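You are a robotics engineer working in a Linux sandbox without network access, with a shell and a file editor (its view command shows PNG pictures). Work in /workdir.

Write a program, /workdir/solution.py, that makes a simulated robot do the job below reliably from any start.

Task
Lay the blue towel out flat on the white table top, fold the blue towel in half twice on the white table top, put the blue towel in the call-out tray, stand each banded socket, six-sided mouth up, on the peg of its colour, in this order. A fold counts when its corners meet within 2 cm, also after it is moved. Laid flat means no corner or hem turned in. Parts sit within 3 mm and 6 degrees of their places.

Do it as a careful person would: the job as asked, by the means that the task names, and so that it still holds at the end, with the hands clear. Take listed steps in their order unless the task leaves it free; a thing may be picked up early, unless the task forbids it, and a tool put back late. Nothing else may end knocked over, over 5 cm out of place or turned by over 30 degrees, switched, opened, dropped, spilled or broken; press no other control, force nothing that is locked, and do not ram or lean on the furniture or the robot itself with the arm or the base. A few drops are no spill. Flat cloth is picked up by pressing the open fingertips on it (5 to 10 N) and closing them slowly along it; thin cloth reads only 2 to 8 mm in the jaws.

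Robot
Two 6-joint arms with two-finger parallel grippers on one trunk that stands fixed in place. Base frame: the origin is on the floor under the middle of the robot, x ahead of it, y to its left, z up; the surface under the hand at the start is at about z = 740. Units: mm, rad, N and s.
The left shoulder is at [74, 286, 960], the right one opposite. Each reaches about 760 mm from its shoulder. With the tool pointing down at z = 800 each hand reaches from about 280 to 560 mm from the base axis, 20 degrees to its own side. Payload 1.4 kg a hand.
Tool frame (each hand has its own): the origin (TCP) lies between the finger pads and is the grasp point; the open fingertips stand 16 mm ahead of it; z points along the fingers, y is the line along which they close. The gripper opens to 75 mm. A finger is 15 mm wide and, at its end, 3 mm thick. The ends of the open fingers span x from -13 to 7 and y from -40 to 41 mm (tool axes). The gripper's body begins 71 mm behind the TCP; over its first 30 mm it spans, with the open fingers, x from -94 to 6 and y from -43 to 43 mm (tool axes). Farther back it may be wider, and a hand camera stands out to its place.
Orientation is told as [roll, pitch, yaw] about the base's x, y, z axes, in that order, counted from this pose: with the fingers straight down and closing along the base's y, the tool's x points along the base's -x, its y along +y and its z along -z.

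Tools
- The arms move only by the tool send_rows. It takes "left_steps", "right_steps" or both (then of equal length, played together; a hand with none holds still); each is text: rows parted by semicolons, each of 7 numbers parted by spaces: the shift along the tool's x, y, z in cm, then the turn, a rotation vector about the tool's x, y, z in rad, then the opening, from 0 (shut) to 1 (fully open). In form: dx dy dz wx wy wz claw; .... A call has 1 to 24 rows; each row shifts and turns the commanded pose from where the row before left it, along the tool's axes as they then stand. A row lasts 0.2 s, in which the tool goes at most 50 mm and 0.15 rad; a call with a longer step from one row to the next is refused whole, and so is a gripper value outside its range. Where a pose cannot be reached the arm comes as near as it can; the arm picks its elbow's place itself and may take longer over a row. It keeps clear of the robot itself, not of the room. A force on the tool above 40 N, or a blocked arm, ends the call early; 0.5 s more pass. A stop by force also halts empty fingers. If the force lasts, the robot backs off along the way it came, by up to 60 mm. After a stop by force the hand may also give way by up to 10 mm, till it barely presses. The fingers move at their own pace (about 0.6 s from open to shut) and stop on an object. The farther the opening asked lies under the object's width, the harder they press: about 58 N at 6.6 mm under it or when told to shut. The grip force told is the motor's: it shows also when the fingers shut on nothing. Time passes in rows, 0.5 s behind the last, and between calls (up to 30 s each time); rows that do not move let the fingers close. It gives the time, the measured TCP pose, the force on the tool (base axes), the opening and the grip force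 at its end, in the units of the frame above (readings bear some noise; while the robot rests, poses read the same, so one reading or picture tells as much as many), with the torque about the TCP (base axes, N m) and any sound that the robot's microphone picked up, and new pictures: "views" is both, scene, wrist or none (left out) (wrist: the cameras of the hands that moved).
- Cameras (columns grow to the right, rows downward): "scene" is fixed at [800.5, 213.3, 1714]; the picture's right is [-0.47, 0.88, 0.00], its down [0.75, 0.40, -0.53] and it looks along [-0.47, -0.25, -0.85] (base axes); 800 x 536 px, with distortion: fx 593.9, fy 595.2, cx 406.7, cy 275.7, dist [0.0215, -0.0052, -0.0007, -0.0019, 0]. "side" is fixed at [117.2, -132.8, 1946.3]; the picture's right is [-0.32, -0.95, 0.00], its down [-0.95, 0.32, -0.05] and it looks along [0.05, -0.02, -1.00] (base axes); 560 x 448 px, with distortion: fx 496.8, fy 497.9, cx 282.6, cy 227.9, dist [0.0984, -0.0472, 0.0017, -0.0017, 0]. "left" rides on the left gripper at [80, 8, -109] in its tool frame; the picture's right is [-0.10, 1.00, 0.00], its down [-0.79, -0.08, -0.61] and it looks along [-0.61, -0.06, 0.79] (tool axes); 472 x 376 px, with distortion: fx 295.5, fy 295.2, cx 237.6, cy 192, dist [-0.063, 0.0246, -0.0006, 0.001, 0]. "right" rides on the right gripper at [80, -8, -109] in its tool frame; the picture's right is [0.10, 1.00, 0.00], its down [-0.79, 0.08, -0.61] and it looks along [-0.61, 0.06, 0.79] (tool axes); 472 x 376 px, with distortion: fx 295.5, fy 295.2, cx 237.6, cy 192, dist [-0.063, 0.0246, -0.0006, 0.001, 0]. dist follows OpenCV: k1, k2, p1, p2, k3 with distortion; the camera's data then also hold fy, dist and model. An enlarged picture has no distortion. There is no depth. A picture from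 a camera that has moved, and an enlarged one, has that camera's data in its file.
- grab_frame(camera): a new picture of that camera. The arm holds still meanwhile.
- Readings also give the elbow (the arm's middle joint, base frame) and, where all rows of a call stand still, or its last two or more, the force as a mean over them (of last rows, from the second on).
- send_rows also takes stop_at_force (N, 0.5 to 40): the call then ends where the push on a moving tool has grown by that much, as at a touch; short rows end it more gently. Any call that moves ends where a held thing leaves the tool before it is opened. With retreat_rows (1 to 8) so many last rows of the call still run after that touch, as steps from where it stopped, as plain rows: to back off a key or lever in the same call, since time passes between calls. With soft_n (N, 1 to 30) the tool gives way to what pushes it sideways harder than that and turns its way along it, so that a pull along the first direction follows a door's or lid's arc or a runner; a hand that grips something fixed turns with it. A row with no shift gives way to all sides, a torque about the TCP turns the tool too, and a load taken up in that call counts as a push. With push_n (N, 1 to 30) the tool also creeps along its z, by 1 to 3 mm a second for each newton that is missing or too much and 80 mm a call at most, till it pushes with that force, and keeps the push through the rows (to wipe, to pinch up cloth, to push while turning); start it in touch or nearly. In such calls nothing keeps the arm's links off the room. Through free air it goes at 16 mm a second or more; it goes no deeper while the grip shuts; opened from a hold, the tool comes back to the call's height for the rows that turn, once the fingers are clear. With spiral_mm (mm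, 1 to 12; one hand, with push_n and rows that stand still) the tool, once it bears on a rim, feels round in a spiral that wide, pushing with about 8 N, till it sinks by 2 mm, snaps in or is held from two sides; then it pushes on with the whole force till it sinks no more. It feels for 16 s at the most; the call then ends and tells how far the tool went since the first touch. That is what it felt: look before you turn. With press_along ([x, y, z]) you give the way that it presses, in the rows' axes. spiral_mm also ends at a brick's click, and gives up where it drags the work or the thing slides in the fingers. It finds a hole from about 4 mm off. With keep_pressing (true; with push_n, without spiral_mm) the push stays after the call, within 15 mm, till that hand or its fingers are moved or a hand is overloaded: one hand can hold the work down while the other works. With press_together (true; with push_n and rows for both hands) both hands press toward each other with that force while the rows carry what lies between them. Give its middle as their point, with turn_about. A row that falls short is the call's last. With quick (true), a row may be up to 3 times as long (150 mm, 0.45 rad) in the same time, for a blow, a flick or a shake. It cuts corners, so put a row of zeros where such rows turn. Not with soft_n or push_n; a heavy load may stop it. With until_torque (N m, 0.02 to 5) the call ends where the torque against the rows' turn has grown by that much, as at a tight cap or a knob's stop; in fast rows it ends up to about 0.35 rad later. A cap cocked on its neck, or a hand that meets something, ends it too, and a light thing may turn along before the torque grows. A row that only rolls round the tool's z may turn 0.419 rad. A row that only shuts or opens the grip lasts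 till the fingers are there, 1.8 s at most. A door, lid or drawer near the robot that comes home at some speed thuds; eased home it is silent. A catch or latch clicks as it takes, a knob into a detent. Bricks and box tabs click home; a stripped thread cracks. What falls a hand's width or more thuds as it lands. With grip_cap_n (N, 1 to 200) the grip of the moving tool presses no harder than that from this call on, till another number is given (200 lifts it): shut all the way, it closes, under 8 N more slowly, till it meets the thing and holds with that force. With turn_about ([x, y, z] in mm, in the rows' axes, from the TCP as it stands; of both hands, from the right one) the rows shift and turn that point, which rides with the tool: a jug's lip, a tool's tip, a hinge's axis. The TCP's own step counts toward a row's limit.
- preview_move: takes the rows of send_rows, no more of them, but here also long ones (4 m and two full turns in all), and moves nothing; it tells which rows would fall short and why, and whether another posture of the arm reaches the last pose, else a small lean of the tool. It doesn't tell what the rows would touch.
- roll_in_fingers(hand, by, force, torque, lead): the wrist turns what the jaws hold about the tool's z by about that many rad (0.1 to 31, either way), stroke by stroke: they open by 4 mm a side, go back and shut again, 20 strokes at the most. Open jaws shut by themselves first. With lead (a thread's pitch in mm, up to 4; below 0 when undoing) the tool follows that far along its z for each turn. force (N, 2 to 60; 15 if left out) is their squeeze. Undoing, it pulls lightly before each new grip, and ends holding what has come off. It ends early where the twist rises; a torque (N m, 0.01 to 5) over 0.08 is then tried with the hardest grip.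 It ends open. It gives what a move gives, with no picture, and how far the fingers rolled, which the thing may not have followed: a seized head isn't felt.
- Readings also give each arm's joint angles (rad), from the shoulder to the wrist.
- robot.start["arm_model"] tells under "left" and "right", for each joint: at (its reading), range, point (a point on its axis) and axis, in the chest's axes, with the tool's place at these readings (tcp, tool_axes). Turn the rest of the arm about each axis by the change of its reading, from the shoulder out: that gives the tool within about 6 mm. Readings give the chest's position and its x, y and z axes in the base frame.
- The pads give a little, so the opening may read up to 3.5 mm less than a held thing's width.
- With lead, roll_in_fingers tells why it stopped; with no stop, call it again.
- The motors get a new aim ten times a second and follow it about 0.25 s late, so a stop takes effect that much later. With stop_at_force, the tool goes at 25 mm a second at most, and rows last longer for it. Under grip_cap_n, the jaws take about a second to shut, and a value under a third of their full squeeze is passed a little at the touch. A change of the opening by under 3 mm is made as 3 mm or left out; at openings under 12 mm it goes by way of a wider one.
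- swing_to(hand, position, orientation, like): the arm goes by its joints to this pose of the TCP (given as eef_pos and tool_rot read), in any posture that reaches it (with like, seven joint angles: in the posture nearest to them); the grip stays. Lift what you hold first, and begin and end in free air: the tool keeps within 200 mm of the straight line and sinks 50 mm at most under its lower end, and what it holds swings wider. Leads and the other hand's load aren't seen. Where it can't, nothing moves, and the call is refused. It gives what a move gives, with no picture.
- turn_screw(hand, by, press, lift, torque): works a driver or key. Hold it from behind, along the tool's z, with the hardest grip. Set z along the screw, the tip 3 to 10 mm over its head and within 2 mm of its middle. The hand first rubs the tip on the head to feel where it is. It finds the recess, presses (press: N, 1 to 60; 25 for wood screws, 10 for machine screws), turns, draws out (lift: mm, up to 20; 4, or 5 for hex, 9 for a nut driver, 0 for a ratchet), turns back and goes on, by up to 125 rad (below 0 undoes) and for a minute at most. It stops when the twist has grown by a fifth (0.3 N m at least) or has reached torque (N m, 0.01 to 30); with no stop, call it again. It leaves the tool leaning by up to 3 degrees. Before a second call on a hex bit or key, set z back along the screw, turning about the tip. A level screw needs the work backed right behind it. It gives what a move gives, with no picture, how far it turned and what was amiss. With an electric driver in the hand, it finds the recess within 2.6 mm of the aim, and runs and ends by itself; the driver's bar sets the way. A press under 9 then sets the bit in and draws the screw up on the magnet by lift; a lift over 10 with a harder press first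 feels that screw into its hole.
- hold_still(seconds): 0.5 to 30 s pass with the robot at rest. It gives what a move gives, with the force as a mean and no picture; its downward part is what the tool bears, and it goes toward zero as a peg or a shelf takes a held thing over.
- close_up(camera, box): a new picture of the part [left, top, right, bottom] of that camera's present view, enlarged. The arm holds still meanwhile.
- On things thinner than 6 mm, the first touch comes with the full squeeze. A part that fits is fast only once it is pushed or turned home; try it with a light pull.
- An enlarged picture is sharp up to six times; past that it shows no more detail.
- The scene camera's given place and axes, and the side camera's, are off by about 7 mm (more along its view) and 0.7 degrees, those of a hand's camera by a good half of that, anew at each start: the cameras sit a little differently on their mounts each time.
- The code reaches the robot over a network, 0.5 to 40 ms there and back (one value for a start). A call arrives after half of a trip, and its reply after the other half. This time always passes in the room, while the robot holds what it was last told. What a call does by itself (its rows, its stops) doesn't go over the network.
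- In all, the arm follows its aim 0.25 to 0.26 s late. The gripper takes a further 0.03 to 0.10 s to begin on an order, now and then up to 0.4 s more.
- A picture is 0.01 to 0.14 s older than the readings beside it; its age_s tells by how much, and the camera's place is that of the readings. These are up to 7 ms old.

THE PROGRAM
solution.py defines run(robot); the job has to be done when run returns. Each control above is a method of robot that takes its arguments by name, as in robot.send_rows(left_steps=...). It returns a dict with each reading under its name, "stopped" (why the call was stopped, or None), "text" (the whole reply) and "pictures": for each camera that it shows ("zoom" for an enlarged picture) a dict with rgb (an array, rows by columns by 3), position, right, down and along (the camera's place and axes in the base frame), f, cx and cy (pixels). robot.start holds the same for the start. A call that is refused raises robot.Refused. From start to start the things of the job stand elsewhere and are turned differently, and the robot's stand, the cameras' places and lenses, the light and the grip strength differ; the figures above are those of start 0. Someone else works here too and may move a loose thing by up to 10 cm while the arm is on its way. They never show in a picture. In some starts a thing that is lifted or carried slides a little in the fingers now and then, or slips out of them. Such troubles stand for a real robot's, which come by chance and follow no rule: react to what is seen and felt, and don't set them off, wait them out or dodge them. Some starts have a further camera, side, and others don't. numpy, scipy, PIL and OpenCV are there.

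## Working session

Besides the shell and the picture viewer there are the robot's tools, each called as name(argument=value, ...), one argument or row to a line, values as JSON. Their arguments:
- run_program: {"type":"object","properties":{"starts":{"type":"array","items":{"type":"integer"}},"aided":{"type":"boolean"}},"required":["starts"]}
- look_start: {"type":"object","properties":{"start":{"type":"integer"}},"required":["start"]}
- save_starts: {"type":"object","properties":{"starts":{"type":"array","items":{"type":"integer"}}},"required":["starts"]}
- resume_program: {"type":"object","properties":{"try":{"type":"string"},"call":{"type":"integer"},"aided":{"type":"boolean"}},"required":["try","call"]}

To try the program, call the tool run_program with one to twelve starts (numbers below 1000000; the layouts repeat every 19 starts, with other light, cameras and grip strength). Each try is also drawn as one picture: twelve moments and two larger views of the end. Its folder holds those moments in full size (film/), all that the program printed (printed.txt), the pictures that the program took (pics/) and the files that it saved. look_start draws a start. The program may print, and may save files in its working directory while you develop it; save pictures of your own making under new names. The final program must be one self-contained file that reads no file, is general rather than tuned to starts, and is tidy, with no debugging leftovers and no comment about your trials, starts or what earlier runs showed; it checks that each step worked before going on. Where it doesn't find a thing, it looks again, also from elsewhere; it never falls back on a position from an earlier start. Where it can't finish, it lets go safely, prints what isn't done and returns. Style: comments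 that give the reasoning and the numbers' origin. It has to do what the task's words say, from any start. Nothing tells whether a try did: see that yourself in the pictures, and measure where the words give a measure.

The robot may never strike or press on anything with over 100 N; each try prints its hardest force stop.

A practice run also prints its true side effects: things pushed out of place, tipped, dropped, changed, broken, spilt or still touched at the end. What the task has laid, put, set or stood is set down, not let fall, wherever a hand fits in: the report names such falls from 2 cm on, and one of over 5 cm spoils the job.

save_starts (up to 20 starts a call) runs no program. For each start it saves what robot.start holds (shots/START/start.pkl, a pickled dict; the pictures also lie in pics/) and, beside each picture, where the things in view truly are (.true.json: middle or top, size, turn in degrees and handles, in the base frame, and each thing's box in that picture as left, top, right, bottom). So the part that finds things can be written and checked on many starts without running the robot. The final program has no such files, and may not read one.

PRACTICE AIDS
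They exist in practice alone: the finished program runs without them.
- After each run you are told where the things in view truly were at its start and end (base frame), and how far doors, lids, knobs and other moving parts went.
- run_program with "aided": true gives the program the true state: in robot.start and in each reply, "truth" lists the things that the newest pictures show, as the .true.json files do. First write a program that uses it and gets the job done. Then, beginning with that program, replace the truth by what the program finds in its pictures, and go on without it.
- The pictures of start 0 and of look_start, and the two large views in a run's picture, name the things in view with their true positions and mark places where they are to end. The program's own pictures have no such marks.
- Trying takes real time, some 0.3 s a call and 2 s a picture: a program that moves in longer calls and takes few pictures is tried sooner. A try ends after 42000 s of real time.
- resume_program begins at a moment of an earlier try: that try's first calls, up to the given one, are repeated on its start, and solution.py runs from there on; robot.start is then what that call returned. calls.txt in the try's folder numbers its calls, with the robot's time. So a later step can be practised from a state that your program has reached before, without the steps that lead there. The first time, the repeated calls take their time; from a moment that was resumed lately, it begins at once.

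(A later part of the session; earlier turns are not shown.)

View /workdir/tmp/a.png

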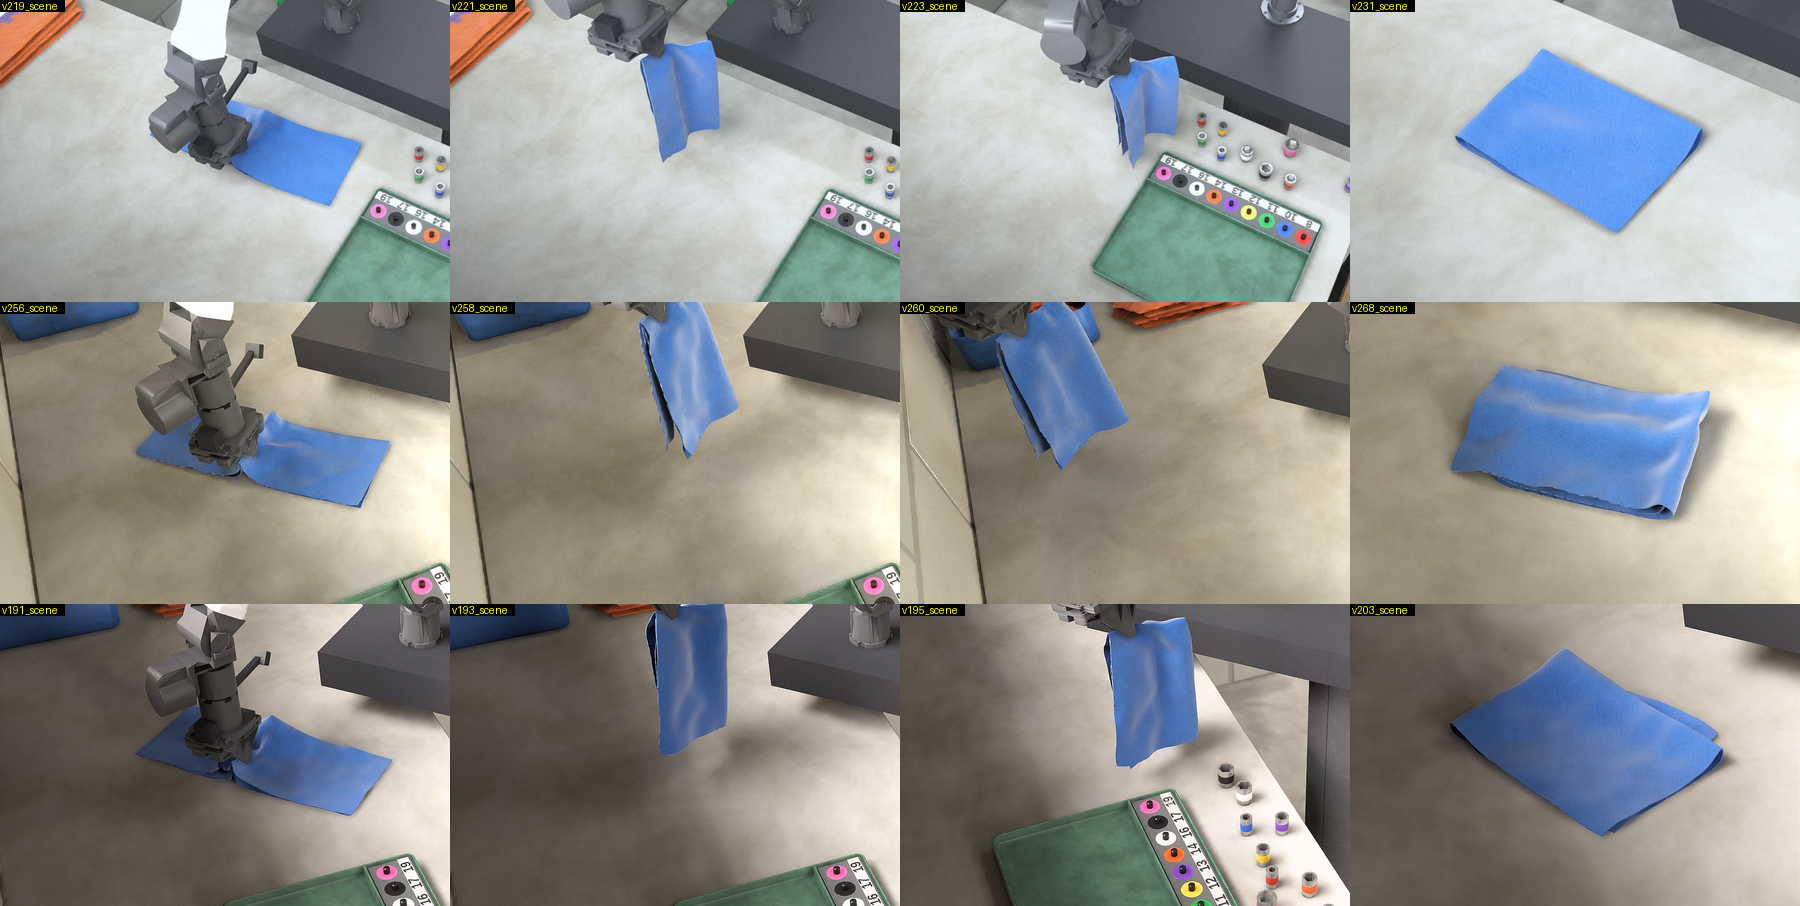

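```bash
cd /workdir; wc -l src/*.py dev/*.py | tail -60
```

```text
    28 dev/p26.py
    69 dev/p27.py
    16 dev/p28.py
    27 dev/p29.py
    18 dev/p30.py
    20 dev/p31.py
    16 dev/p32.py
    10 dev/p6.py
    36 dev/p7.py
    48 dev/p8.py
    22 dev/p9.py
    75 dev/pc.py
    45 dev/probe1.py
    22 dev/probe2.py
    22 dev/probe3.py
    22 dev/probe4.py
     8 dev/probe5.py
     4 dev/q.py
    16 dev/sheet.py
     7 dev/sub.py
    13 dev/t1.py
    16 dev/t10.py
    20 dev/t11.py
    35 dev/t12.py
    13 dev/t13.py
     6 dev/t14.py
    10 dev/t15.py
     8 dev/t16.py
    24 dev/t17.py
    14 dev/t18.py
     8 dev/t19.py
     9 dev/t2.py
     8 dev/t20.py
    16 dev/t21.py
    15 dev/t22.py
    23 dev/t23.py
    10 dev/t24.py
    19 dev/t25.py
    11 dev/t26.py
    28 dev/t27.py
    26 dev/t28.py
    21 dev/t29.py
     8 dev/t3.py
    26 dev/t30.py
    16 dev/t31.py
    18 dev/t32.py
    24 dev/t33.py
    14 dev/t34.py
    18 dev/t35.py
    17 dev/t36.py
    17 dev/t37.py
    23 dev/t4.py
    11 dev/t5.py
    15 dev/t6.py
    10 dev/t7.py
    23 dev/t8.py
    17 dev/t9.py
    22 dev/tops.py
    13 dev/zoomc.py
  7265 total
```

```bash
cd /workdir; cat src/10_geometry.py src/30_rig.py
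```

```text
from itertools import product

import cv2
import numpy as np
from scipy import ndimage
from scipy.optimize import least_squares, linear_sum_assignment
from scipy.spatial.transform import Rotation

HANDS = ('left', 'right')
UP = np.array([0.0, 0.0, 1.0])
TABLE_Z = 740.0  # given in the task


# ----------------------------------------------------------------------------------------------
# Geometry and the arms' kinematics
# ----------------------------------------------------------------------------------------------

def rot(v):
    """Rotation matrix of a rotation vector."""
    return cv2.Rodrigues(np.asarray(v, float))[0]


def rotvec(R):
    return Rotation.from_matrix(R).as_rotvec()


def unit(v):
    v = np.asarray(v, float)
    return v / max(np.linalg.norm(v), 1e-9)


def dist(a, b):
    """Distance on the table, heights left aside."""
    return np.hypot(*np.moveaxis(np.asarray(a, float)[..., :2] - np.asarray(b, float)[..., :2], -1, 0))


def at_height(p, z):
    p = np.asarray(p, float)
    return np.concatenate([p[..., :2], np.broadcast_to(np.asarray(z, float)[..., None], p.shape[:-1] + (1,))], -1)


def heading(v):
    return np.arctan2(v[1], v[0])


def toward(angle):
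    return np.array([np.cos(angle), np.sin(angle), 0.0])


def wrap(angle):
    return (angle + np.pi) % (2 * np.pi) - np.pi


FINGERS_DOWN = np.diag([-1.0, 1.0, -1.0])


def aim(yaw, lean=0.0):
    """Tool axes with the fingers leaning from straight down toward `yaw`; the jaws close level."""
    return rot([0, 0, yaw]) @ rot([0, -lean, 0]) @ FINGERS_DOWN


def trailing(R, forward, angle):
    """Tool axes tilted so that the fingers point back against the way that the hand goes."""
    return rot(np.cross(UP, forward) * angle) @ R


# Link lengths and joint ranges as robot.start["arm_model"] gives them. The joints are taken as
# base turn, shoulder, elbow, wrist pitch, wrist yaw and roll.
SHOULDER = {'left': np.array([60.0, 300.0, 960.0]), 'right': np.array([60.0, -300.0, 960.0])}
SHOULDER_OUT, UPPER_ARM, FOREARM, FOREARM_BEND, WRIST = 20.0, 264.0, 252.24, 0.2402, 74.0
WRIST_TO_TCP = np.array([43.6, 0.0, 166.5])
# The elbow is kept 0.25 rad from straight, which costs 4 mm of reach: a stretched arm cannot tell forces.
JOINT_LOW = np.array([-2.58, -1.535, FOREARM_BEND + 0.25, -1.535, -1.535, -2.059])
JOINT_HIGH = np.array([2.58, 2.059, 3.054, 1.535, 1.535, 2.059])


def chain(hand, q):
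    """Places of shoulder, elbow, wrist pitch, wrist yaw and TCP, and the tool's axes."""
    R = rot([0, 0, q[0]])
    points = [SHOULDER[hand] + R[:, 0] * SHOULDER_OUT]
    for length, pitch in ((UPPER_ARM, q[1]), (FOREARM, q[1] + q[2] - FOREARM_BEND), (WRIST, q[1] + q[2] + q[3])):
        points.append(points[-1] + length * (np.sin(pitch) * R[:, 0] + np.cos(pitch) * UP))
    R = R @ rot([0, q[1] + q[2] + q[3], 0]) @ rot([-q[4], 0, 0]) @ rot([0, 0, q[5]])
    return np.array(points + [points[-1] + R @ WRIST_TO_TCP]), R


def joints_for(hand, p, R):
    """Closed-form inverse of chain(), elbow up. Out of reach, the elbow comes out past its stop."""
    w = p - R @ WRIST_TO_TCP - SHOULDER[hand]
    turn = heading(w)
    out, side, z = toward(turn), toward(turn + np.pi / 2), R[:, 2]
    pitch = np.arctan2(z @ out, z[2]) % (2 * np.pi)
    r, h = w @ out - SHOULDER_OUT - WRIST * np.sin(pitch), w[2] - WRIST * np.cos(pitch)
    c = (r * r + h * h - UPPER_ARM ** 2 - FOREARM ** 2) / (2 * UPPER_ARM * FOREARM)
    bend = np.arccos(max(c, -1.0)) if c <= 1 else 1 - c
    shoulder = np.arctan2(r, h) - np.arctan2(FOREARM * np.sin(bend), UPPER_ARM + FOREARM * np.cos(bend))
    x0 = out * np.cos(pitch) - UP * np.sin(pitch)
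    return np.array([turn, shoulder, bend + FOREARM_BEND, pitch - shoulder - bend - FOREARM_BEND,
                     np.arcsin(np.clip(z @ side, -1, 1)), np.arctan2(R[:, 0] @ np.cross(z, x0), R[:, 0] @ x0)])


class Arm:
    """Converts between what the motors read and where the hand truly is.

    The task says that the two differ by millimetres and 2 to 6 degrees. That is modelled by a zero
    error of each joint, sag of the three pitch joints in step with the hand's lever about them,
    a shift of the whole arm and an error of the camera's mount. `error` holds these 18 numbers.
    """
    SPREAD = np.r_[0.02, 0.02, 0.02, 0.05, 0.05, 0.05,  # joint zeros, rad
                   0.02, 0.02, 0.02,                    # sag, rad per metre of lever
                   2.0, 2.0, 2.0,                       # shift, mm
                   3.0, 3.0, 4.0, 0.006, 0.006, 0.006]  # mount: "a good half" of 7 mm and 0.7 degrees
    USUAL = np.r_[np.zeros(6), 0.02, 0.02, 0.02, np.zeros(9)]

    def __init__(self, hand, start):
        self.hand = hand
        self.error = self.USUAL.copy()
        p, R = self.read(start)
        view = View(start['pictures'][hand])
        self.mount = R.T @ (view.p - p), R.T @ view.R

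    def read(self, reply):
        return (np.array(reply[self.hand + '_eef_pos'], float),
                Rotation.from_euler('xyz', reply[self.hand + '_tool_rot']).as_matrix() @ FINGERS_DOWN)

    def joint_error(self, q, error):
        points, _ = chain(self.hand, q)
        levers = (points[4] - points[:3]) @ toward(q[0]) / 1000
        return error[:6] + np.r_[0, error[6:9] * levers, 0, 0]

    def true_pose(self, q, error=None):
        error = self.error if error is None else error
        points, R = chain(self.hand, q + self.joint_error(q, error))
        return points[4] + error[9:12], R

    def motor_joints(self, p, R):
        q = joints_for(self.hand, p - self.error[9:12], R)
        return q - self.joint_error(q - self.error[:6], self.error)

    def room(self, p, R):
        """How far (rad) the nearest joint stays from its stop; below zero the pose is out of reach."""
        q = self.motor_joints(p, R)
        return min((q - JOINT_LOW).min(), (JOINT_HIGH - q).min())

    def camera_in_tool(self, error=None):
        error = self.error if error is None else error
        return self.mount[0] + error[12:15], rot(error[15:18]) @ self.mount[1]

    def camera_pose(self, q, error=None):
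        p, R = self.true_pose(q, error)
        place, axes = self.camera_in_tool(error)
        return p + R @ place, R @ axes


# ----------------------------------------------------------------------------------------------
# Moving and looking, in the true frame
# ----------------------------------------------------------------------------------------------

class GiveUp(Exception):
    """The job cannot be carried on; the text says why."""


FULL_OPENING = 75.0
FINGER_END = np.array([-3.0, 0.0, 16.0])  # middle of the fingers' ends in the tool frame (task)
FINGER_APEX = np.array([[6.0, -39.3, 16.0], [6.0, 39.3, 16.0]])  # the open fingers' corners nearest the camera
ROWS_PER_CALL = 24
ROW_TURN = 0.12  # rad a row, under the 0.15 allowed
CHEST = np.array([[-130.0, -430.0, 800.0], [165.0, 430.0, 860.0]])  # the plate that bears the arms, from pictures
# Points on the gripper's body (task), on the wrist behind it and on the camera's case, in the tool frame.
HAND_HULL = np.array([(x, y, z) for xs, ys, zs in (((-94, -44, 6), (-43, 0, 43), (-71, -101)), ((-85, 0), (-40, 40), (-140, -200)),
                                                   ((66, 97), (-24, 24), (-97, -125))) for x in xs for y in ys for z in zs], float)
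OPEN_FINGERS = np.array([(-3, way * y, z) for way in (-1, 1) for y, z in ((41, 16), (46, -10), (50, -35))], float)
JAW_SLIDES = np.array([(x, y, z) for x in (-60, 0) for y in (-70, 70) for z in (-60, -100)], float)  # with the jaws open


def chest_gap(points):
    return np.linalg.norm(np.maximum(np.maximum(CHEST[0] - points, points - CHEST[1]), 0), axis=-1)


def yaw_of(R):
    return heading(np.cross(R[:, 1], UP))


def hull(tip, R, points=HAND_HULL):
    return tip + (points - FINGER_END) @ R.T


class Rig:
    """The robot with calibrated poses. A hand's pose is (place of the fingers' end, tool axes)."""

    def __init__(self, robot):
        self.robot = robot
        self.reply = robot.start
        self.arms = {hand: Arm(hand, robot.start) for hand in HANDS}
        self.fixed = {name: View(picture) for name, picture in robot.start['pictures'].items() if name not in HANDS}
        self.lenses = {name: View(picture) for name, picture in robot.start['pictures'].items()}
        self.jaws = {hand: FULL_OPENING for hand in HANDS}
        self.ground = lambda points: TABLE_Z  # height of what stands under the points, once that is known
        self.at_rest = True

    def call(self, control, **arguments):
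        reply = getattr(self.robot, control)(**arguments)
        if 'left_eef_pos' in reply:
            self.reply = reply
        return reply

    def joints(self, hand):
        return joints_for(hand, *self.arms[hand].read(self.reply))

    def pose(self, hand):
        p, R = self.arms[hand].true_pose(self.joints(hand))
        return p + R @ FINGER_END, R

    def tip(self, hand):
        return self.pose(hand)[0]

    def axes(self, hand):
        return self.pose(hand)[1]

    def opening(self, hand):
        return self.reply[hand + '_opening']

    def joints_at(self, hand, tip, R):
        return self.arms[hand].motor_joints(tip - R @ FINGER_END, R)

    def room(self, hand, tip, R):
        """How freely the hand takes the pose: rad to a joint's stop, with 100 mm to chest or table counted as 1."""
        points = hull(tip, R)
        mast = dist(tip - 257 * R[:, 2], [0, 0]) - 130  # the wrist must stay off the post between the shoulders
        shoulder = min(dist(part[part[:, 2] < 1050], SHOULDER[hand]).min(initial=200) - least  # and the hand off its arm's foot
                       for part, least in ((points, 70), (hull(tip, R, JAW_SLIDES), 97)))
        gap = min(chest_gap(np.vstack([points, hull(tip, R, OPEN_FINGERS)])).min(), (points[:, 2] - self.ground(points)).min(), mast, shoulder)
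        return min(self.arms[hand].room(tip - R @ FINGER_END, R), gap / 100)

    def body(self, hand, tip, R):
        """Points all along the arm and round the hand."""
        points, _ = chain(hand, self.joints_at(hand, tip, R))
        return np.vstack([np.linspace(a, b, 5) for a, b in zip(points, points[1:])] + [hull(tip, R)])

    def arm_gap(self, poses):
        """Between the two arms. Under some 45 mm the robot holds them back, and does not tell."""
        left, right = (self.body(hand, *(poses.get(hand) or self.pose(hand))) for hand in HANDS)
        return np.linalg.norm(left[:, None] - right, axis=-1).min()

    def leg(self, hand, begin, end, count):
        """Motor joints along a straight line, or along an even joint move if the line leaves the reach."""
        (p0, R0), (p1, R1) = begin, end
        parts = np.arange(1, count + 1) / count
        turn = rotvec(R0.T @ R1)
        line = np.array([self.joints_at(hand, p0 + s * (p1 - p0), R0 @ rot(s * turn)) for s in parts])
        first = self.joints_at(hand, p0, R0)
        jumps = np.abs(np.diff(np.vstack([first, line]), axis=0)).max()
        if (line > JOINT_LOW).all() and (line < JOINT_HIGH).all() and jumps < 0.5:
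            return line
        return first + parts[:, None] * (np.clip(line[-1], JOINT_LOW + 0.02, JOINT_HIGH - 0.02) - first)

    def move(self, paths, speed=200.0, rest=0, **options):
        """Leads the hands through their poses together, at `speed` mm a second at most.

        Each move starts from the measured pose, so what the soft joints fell short of before is
        made good. Returns the last reply; its "stopped" tells if the move ended early.
        """
        paths = {hand: [self.pose(hand)] + [self.within_reach(hand, *pose, margin=0.0) for pose in path] for hand, path in paths.items()}
        poses = {hand: [self.arms[hand].read(self.reply)] for hand in paths}
        scale = 3 if options.get('quick') else 1
        for k in range(1, max(map(len, paths.values()))):
            ends = {hand: (path[min(k - 1, len(path) - 1)], path[min(k, len(path) - 1)]) for hand, path in paths.items()}
            count, over = 1, max(max(np.linalg.norm(b[0] - a[0]) / (0.2 * speed),
                                     np.linalg.norm(rotvec(a[1].T @ b[1])) / ROW_TURN / scale) for a, b in ends.values())
            while True:
                count = max(1, int(np.ceil(count * over)))
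                legs = {hand: [(points[4], R) for points, R in (chain(hand, q) for q in self.leg(hand, *ends[hand], count))]
                        for hand in paths}
                over = max(max(np.linalg.norm(b[0] - a[0]) / 49, np.linalg.norm(rotvec(a[1].T @ b[1])) / 0.147) / scale
                           for hand in paths for a, b in zip(poses[hand][-1:] + legs[hand], legs[hand]))
                if over <= 1:
                    break
            for hand in paths:
                poses[hand] += legs[hand]
        rows = {hand: [np.r_[a[1].T @ (b[0] - a[0]) / 10, rotvec(a[1].T @ b[1]), self.jaws[hand] / FULL_OPENING]
                       for a, b in zip(chain_, chain_[1:] + chain_[-1:] * rest)] for hand, chain_ in poses.items()}
        return self.send(rows, **options)

    def send(self, rows, **options):
        count, self.at_rest = len(next(iter(rows.values()))), False
        for first in range(0, count, ROWS_PER_CALL):
            steps = {hand + '_steps': ';'.join(' '.join('%.5f' % v for v in row) for row in part[first:first + ROWS_PER_CALL])
                     for hand, part in rows.items()}
            reply = self.call('send_rows', **steps, **options)
            if reply['stopped']:
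                break
        return reply

    def go(self, hand, tip, R=None, **options):
        return self.move({hand: [(np.asarray(tip, float), self.axes(hand) if R is None else R)]}, **options)

    def shift(self, hands, by, **options):
        hands = [hands] if isinstance(hands, str) else hands
        return self.move({hand: [(self.tip(hand) + by, self.axes(hand))] for hand in hands}, **options)

    def set_jaws(self, hands, openings, **options):
        """One row for each opening (mm) while the hands stand still."""
        hands = [hands] if isinstance(hands, str) else hands
        self.jaws.update({hand: openings[-1] for hand in hands})
        return self.send({hand: [np.r_[np.zeros(6), o / FULL_OPENING] for o in openings] for hand in hands}, **options)

    def camera_pose(self, name):
        if name in HANDS:
            return self.arms[name].camera_pose(self.joints(name))
        return self.fixed[name].p, self.fixed[name].R

    def steady(self, name):
        """A picture is older than the readings, so a hand's camera must be at rest for its pose to be known."""
        if name in HANDS and not self.at_rest:
            self.call('hold_still', seconds=0.5)
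            self.at_rest = True

    def look(self, name):
        self.steady(name)
        picture = self.call('grab_frame', camera=name)['pictures'][name]
        return View(picture, *self.camera_pose(name))

    def outlook(self, name):
        """The camera's present pose and lens, without taking a picture."""
        return View(self.lenses[name].picture, *self.camera_pose(name))

    def look_at(self, name, points):
        """An enlarged picture that just holds the points, as far as the camera covers them."""
        self.steady(name)
        whole = self.outlook(name)
        uv = np.clip(whole.pixels(points).reshape(-1, 2), 0, whole.size)
        share = np.clip((np.ptp(uv, axis=0) / whole.size).max(), 1 / 6, 1)  # sharp up to six times (task)
        half = share * whole.size / 2
        middle = np.clip((uv.min(0) + uv.max(0)) / 2, half, whole.size - half)
        box = [int(v) for v in np.r_[middle - half, middle + half]]
        picture = self.call('close_up', camera=name, box=box)['pictures']['zoom']
        return View(picture, *self.camera_pose(name))

    def parked(self, hand):
        """Swung out to its own side, a hand hides nothing of the table from the fixed cameras."""
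        yaw = 1.6 if hand == 'left' else -1.6
        return at_height(SHOULDER[hand] + 260 * toward(yaw), 950), aim(yaw)

    def park(self, hands=HANDS):
        """Parks the hands together, and one by one if they stop each other."""
        for group in [hands] + [[hand] for hand in hands] * 2:
            away = [hand for hand in group if np.linalg.norm(self.tip(hand) - self.parked(hand)[0]) > 30]
            if away:
                self.jaws.update({hand: FULL_OPENING for hand in away})
                self.move({hand: self.way_to(hand, *self.parked(hand)) for hand in away}, speed=240)

    def way_to(self, hand, tip, R, over=TABLE_Z + 130):
        """Poses that rise, travel and sink. The default height clears even the crumpled towel.

        The travel keeps on an arc round the shoulder, as a straight line could cut the chest.
        """
        now, R0 = self.pose(hand)
        way = []
        if now[2] < over - 15:
            way.append(self.within_reach(hand, at_height(now, over), R0))
        a, b = now - SHOULDER[hand], tip - SHOULDER[hand]
        if abs(wrap(heading(b) - heading(a))) > 0.9:
            q = (self.joints_at(hand, *(way[-1] if way else (now, R0)))
                 + self.joints_at(hand, *self.within_reach(hand, at_height(tip, max(over, tip[2])), R))) / 2
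            p, middle = self.arms[hand].true_pose(q)
            p = p + middle @ FINGER_END
            way.append(self.within_reach(hand, at_height(p, max(p[2], over)), middle))
        if tip[2] < over - 15:
            way.append(self.within_reach(hand, at_height(tip, over), R))
        return way + [(tip, R)]

    def within_reach(self, hand, tip, R, margin=0.08):
        """The pose itself, or one with the fingers leaning outward, then raised, then drawn in, as little as needed."""
        outward = unit(at_height(tip - SHOULDER[hand], 0))
        for short in (0, 25, 50, 100):
            for rise in range(0, 100, 12):
                for lean in np.arange(0, 1.5, 0.05):
                    pose = tip + rise * UP - short * outward, rot(np.cross(outward, UP) * lean) @ R
                    if self.room(hand, *pose) > margin:
                        return pose
        return tip, R

    def reached(self, hand, tip):
        return np.linalg.norm(self.tip(hand) - tip) < 15  # the soft joints rest up to a centimetre off (task)

    def clear_of_fingers(self, hand, view, points):
        """Which points the hand's camera sees past its open fingers."""
        place, axes = self.arms[hand].camera_in_tool()
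        sight = (points - view.p) @ view.R @ axes.T
        # Where the sight lines pass the fingers' face that is turned to the camera.
        _, y, z = np.moveaxis(place + sight * ((FINGER_APEX[0, 0] - place[0]) / np.minimum(sight[..., :1], -1e-3)), -1, 0)
        return view.shows(points) & ((z > 24) | ((np.abs(y) < 32) & (z > -30)))

    def carry_poses(self, hand, points, yaw):
        """Poses through the points with one yaw, as near to the wanted one as the arm allows."""
        best = (np.inf, None)
        for turn in sorted(np.arange(-3.0, 3.1, 0.2), key=abs):
            poses = [self.within_reach(hand, point, aim(yaw + turn)) for point in points]
            miss = max(np.linalg.norm(pose[0] - point) + 1000 * (self.room(hand, *pose) < 0.05) for pose, point in zip(poses, points))
            best = min(best, (miss + 25 * abs(turn), poses), key=lambda choice: choice[0])
            if best[0] <= 25 * abs(turn) + 5:
                break
        return best[1]

    def least_lean(self, hand, points, yaw):
        """The least lean with which level jaws reach all the points, or None."""
        for lean in list(np.arange(0, 0.85, 0.05)) + [-0.1, -0.2, -0.3]:
            if all(self.room(hand, point, aim(yaw, lean)) > 0.06 for point in points):
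                return lean
        return None
```

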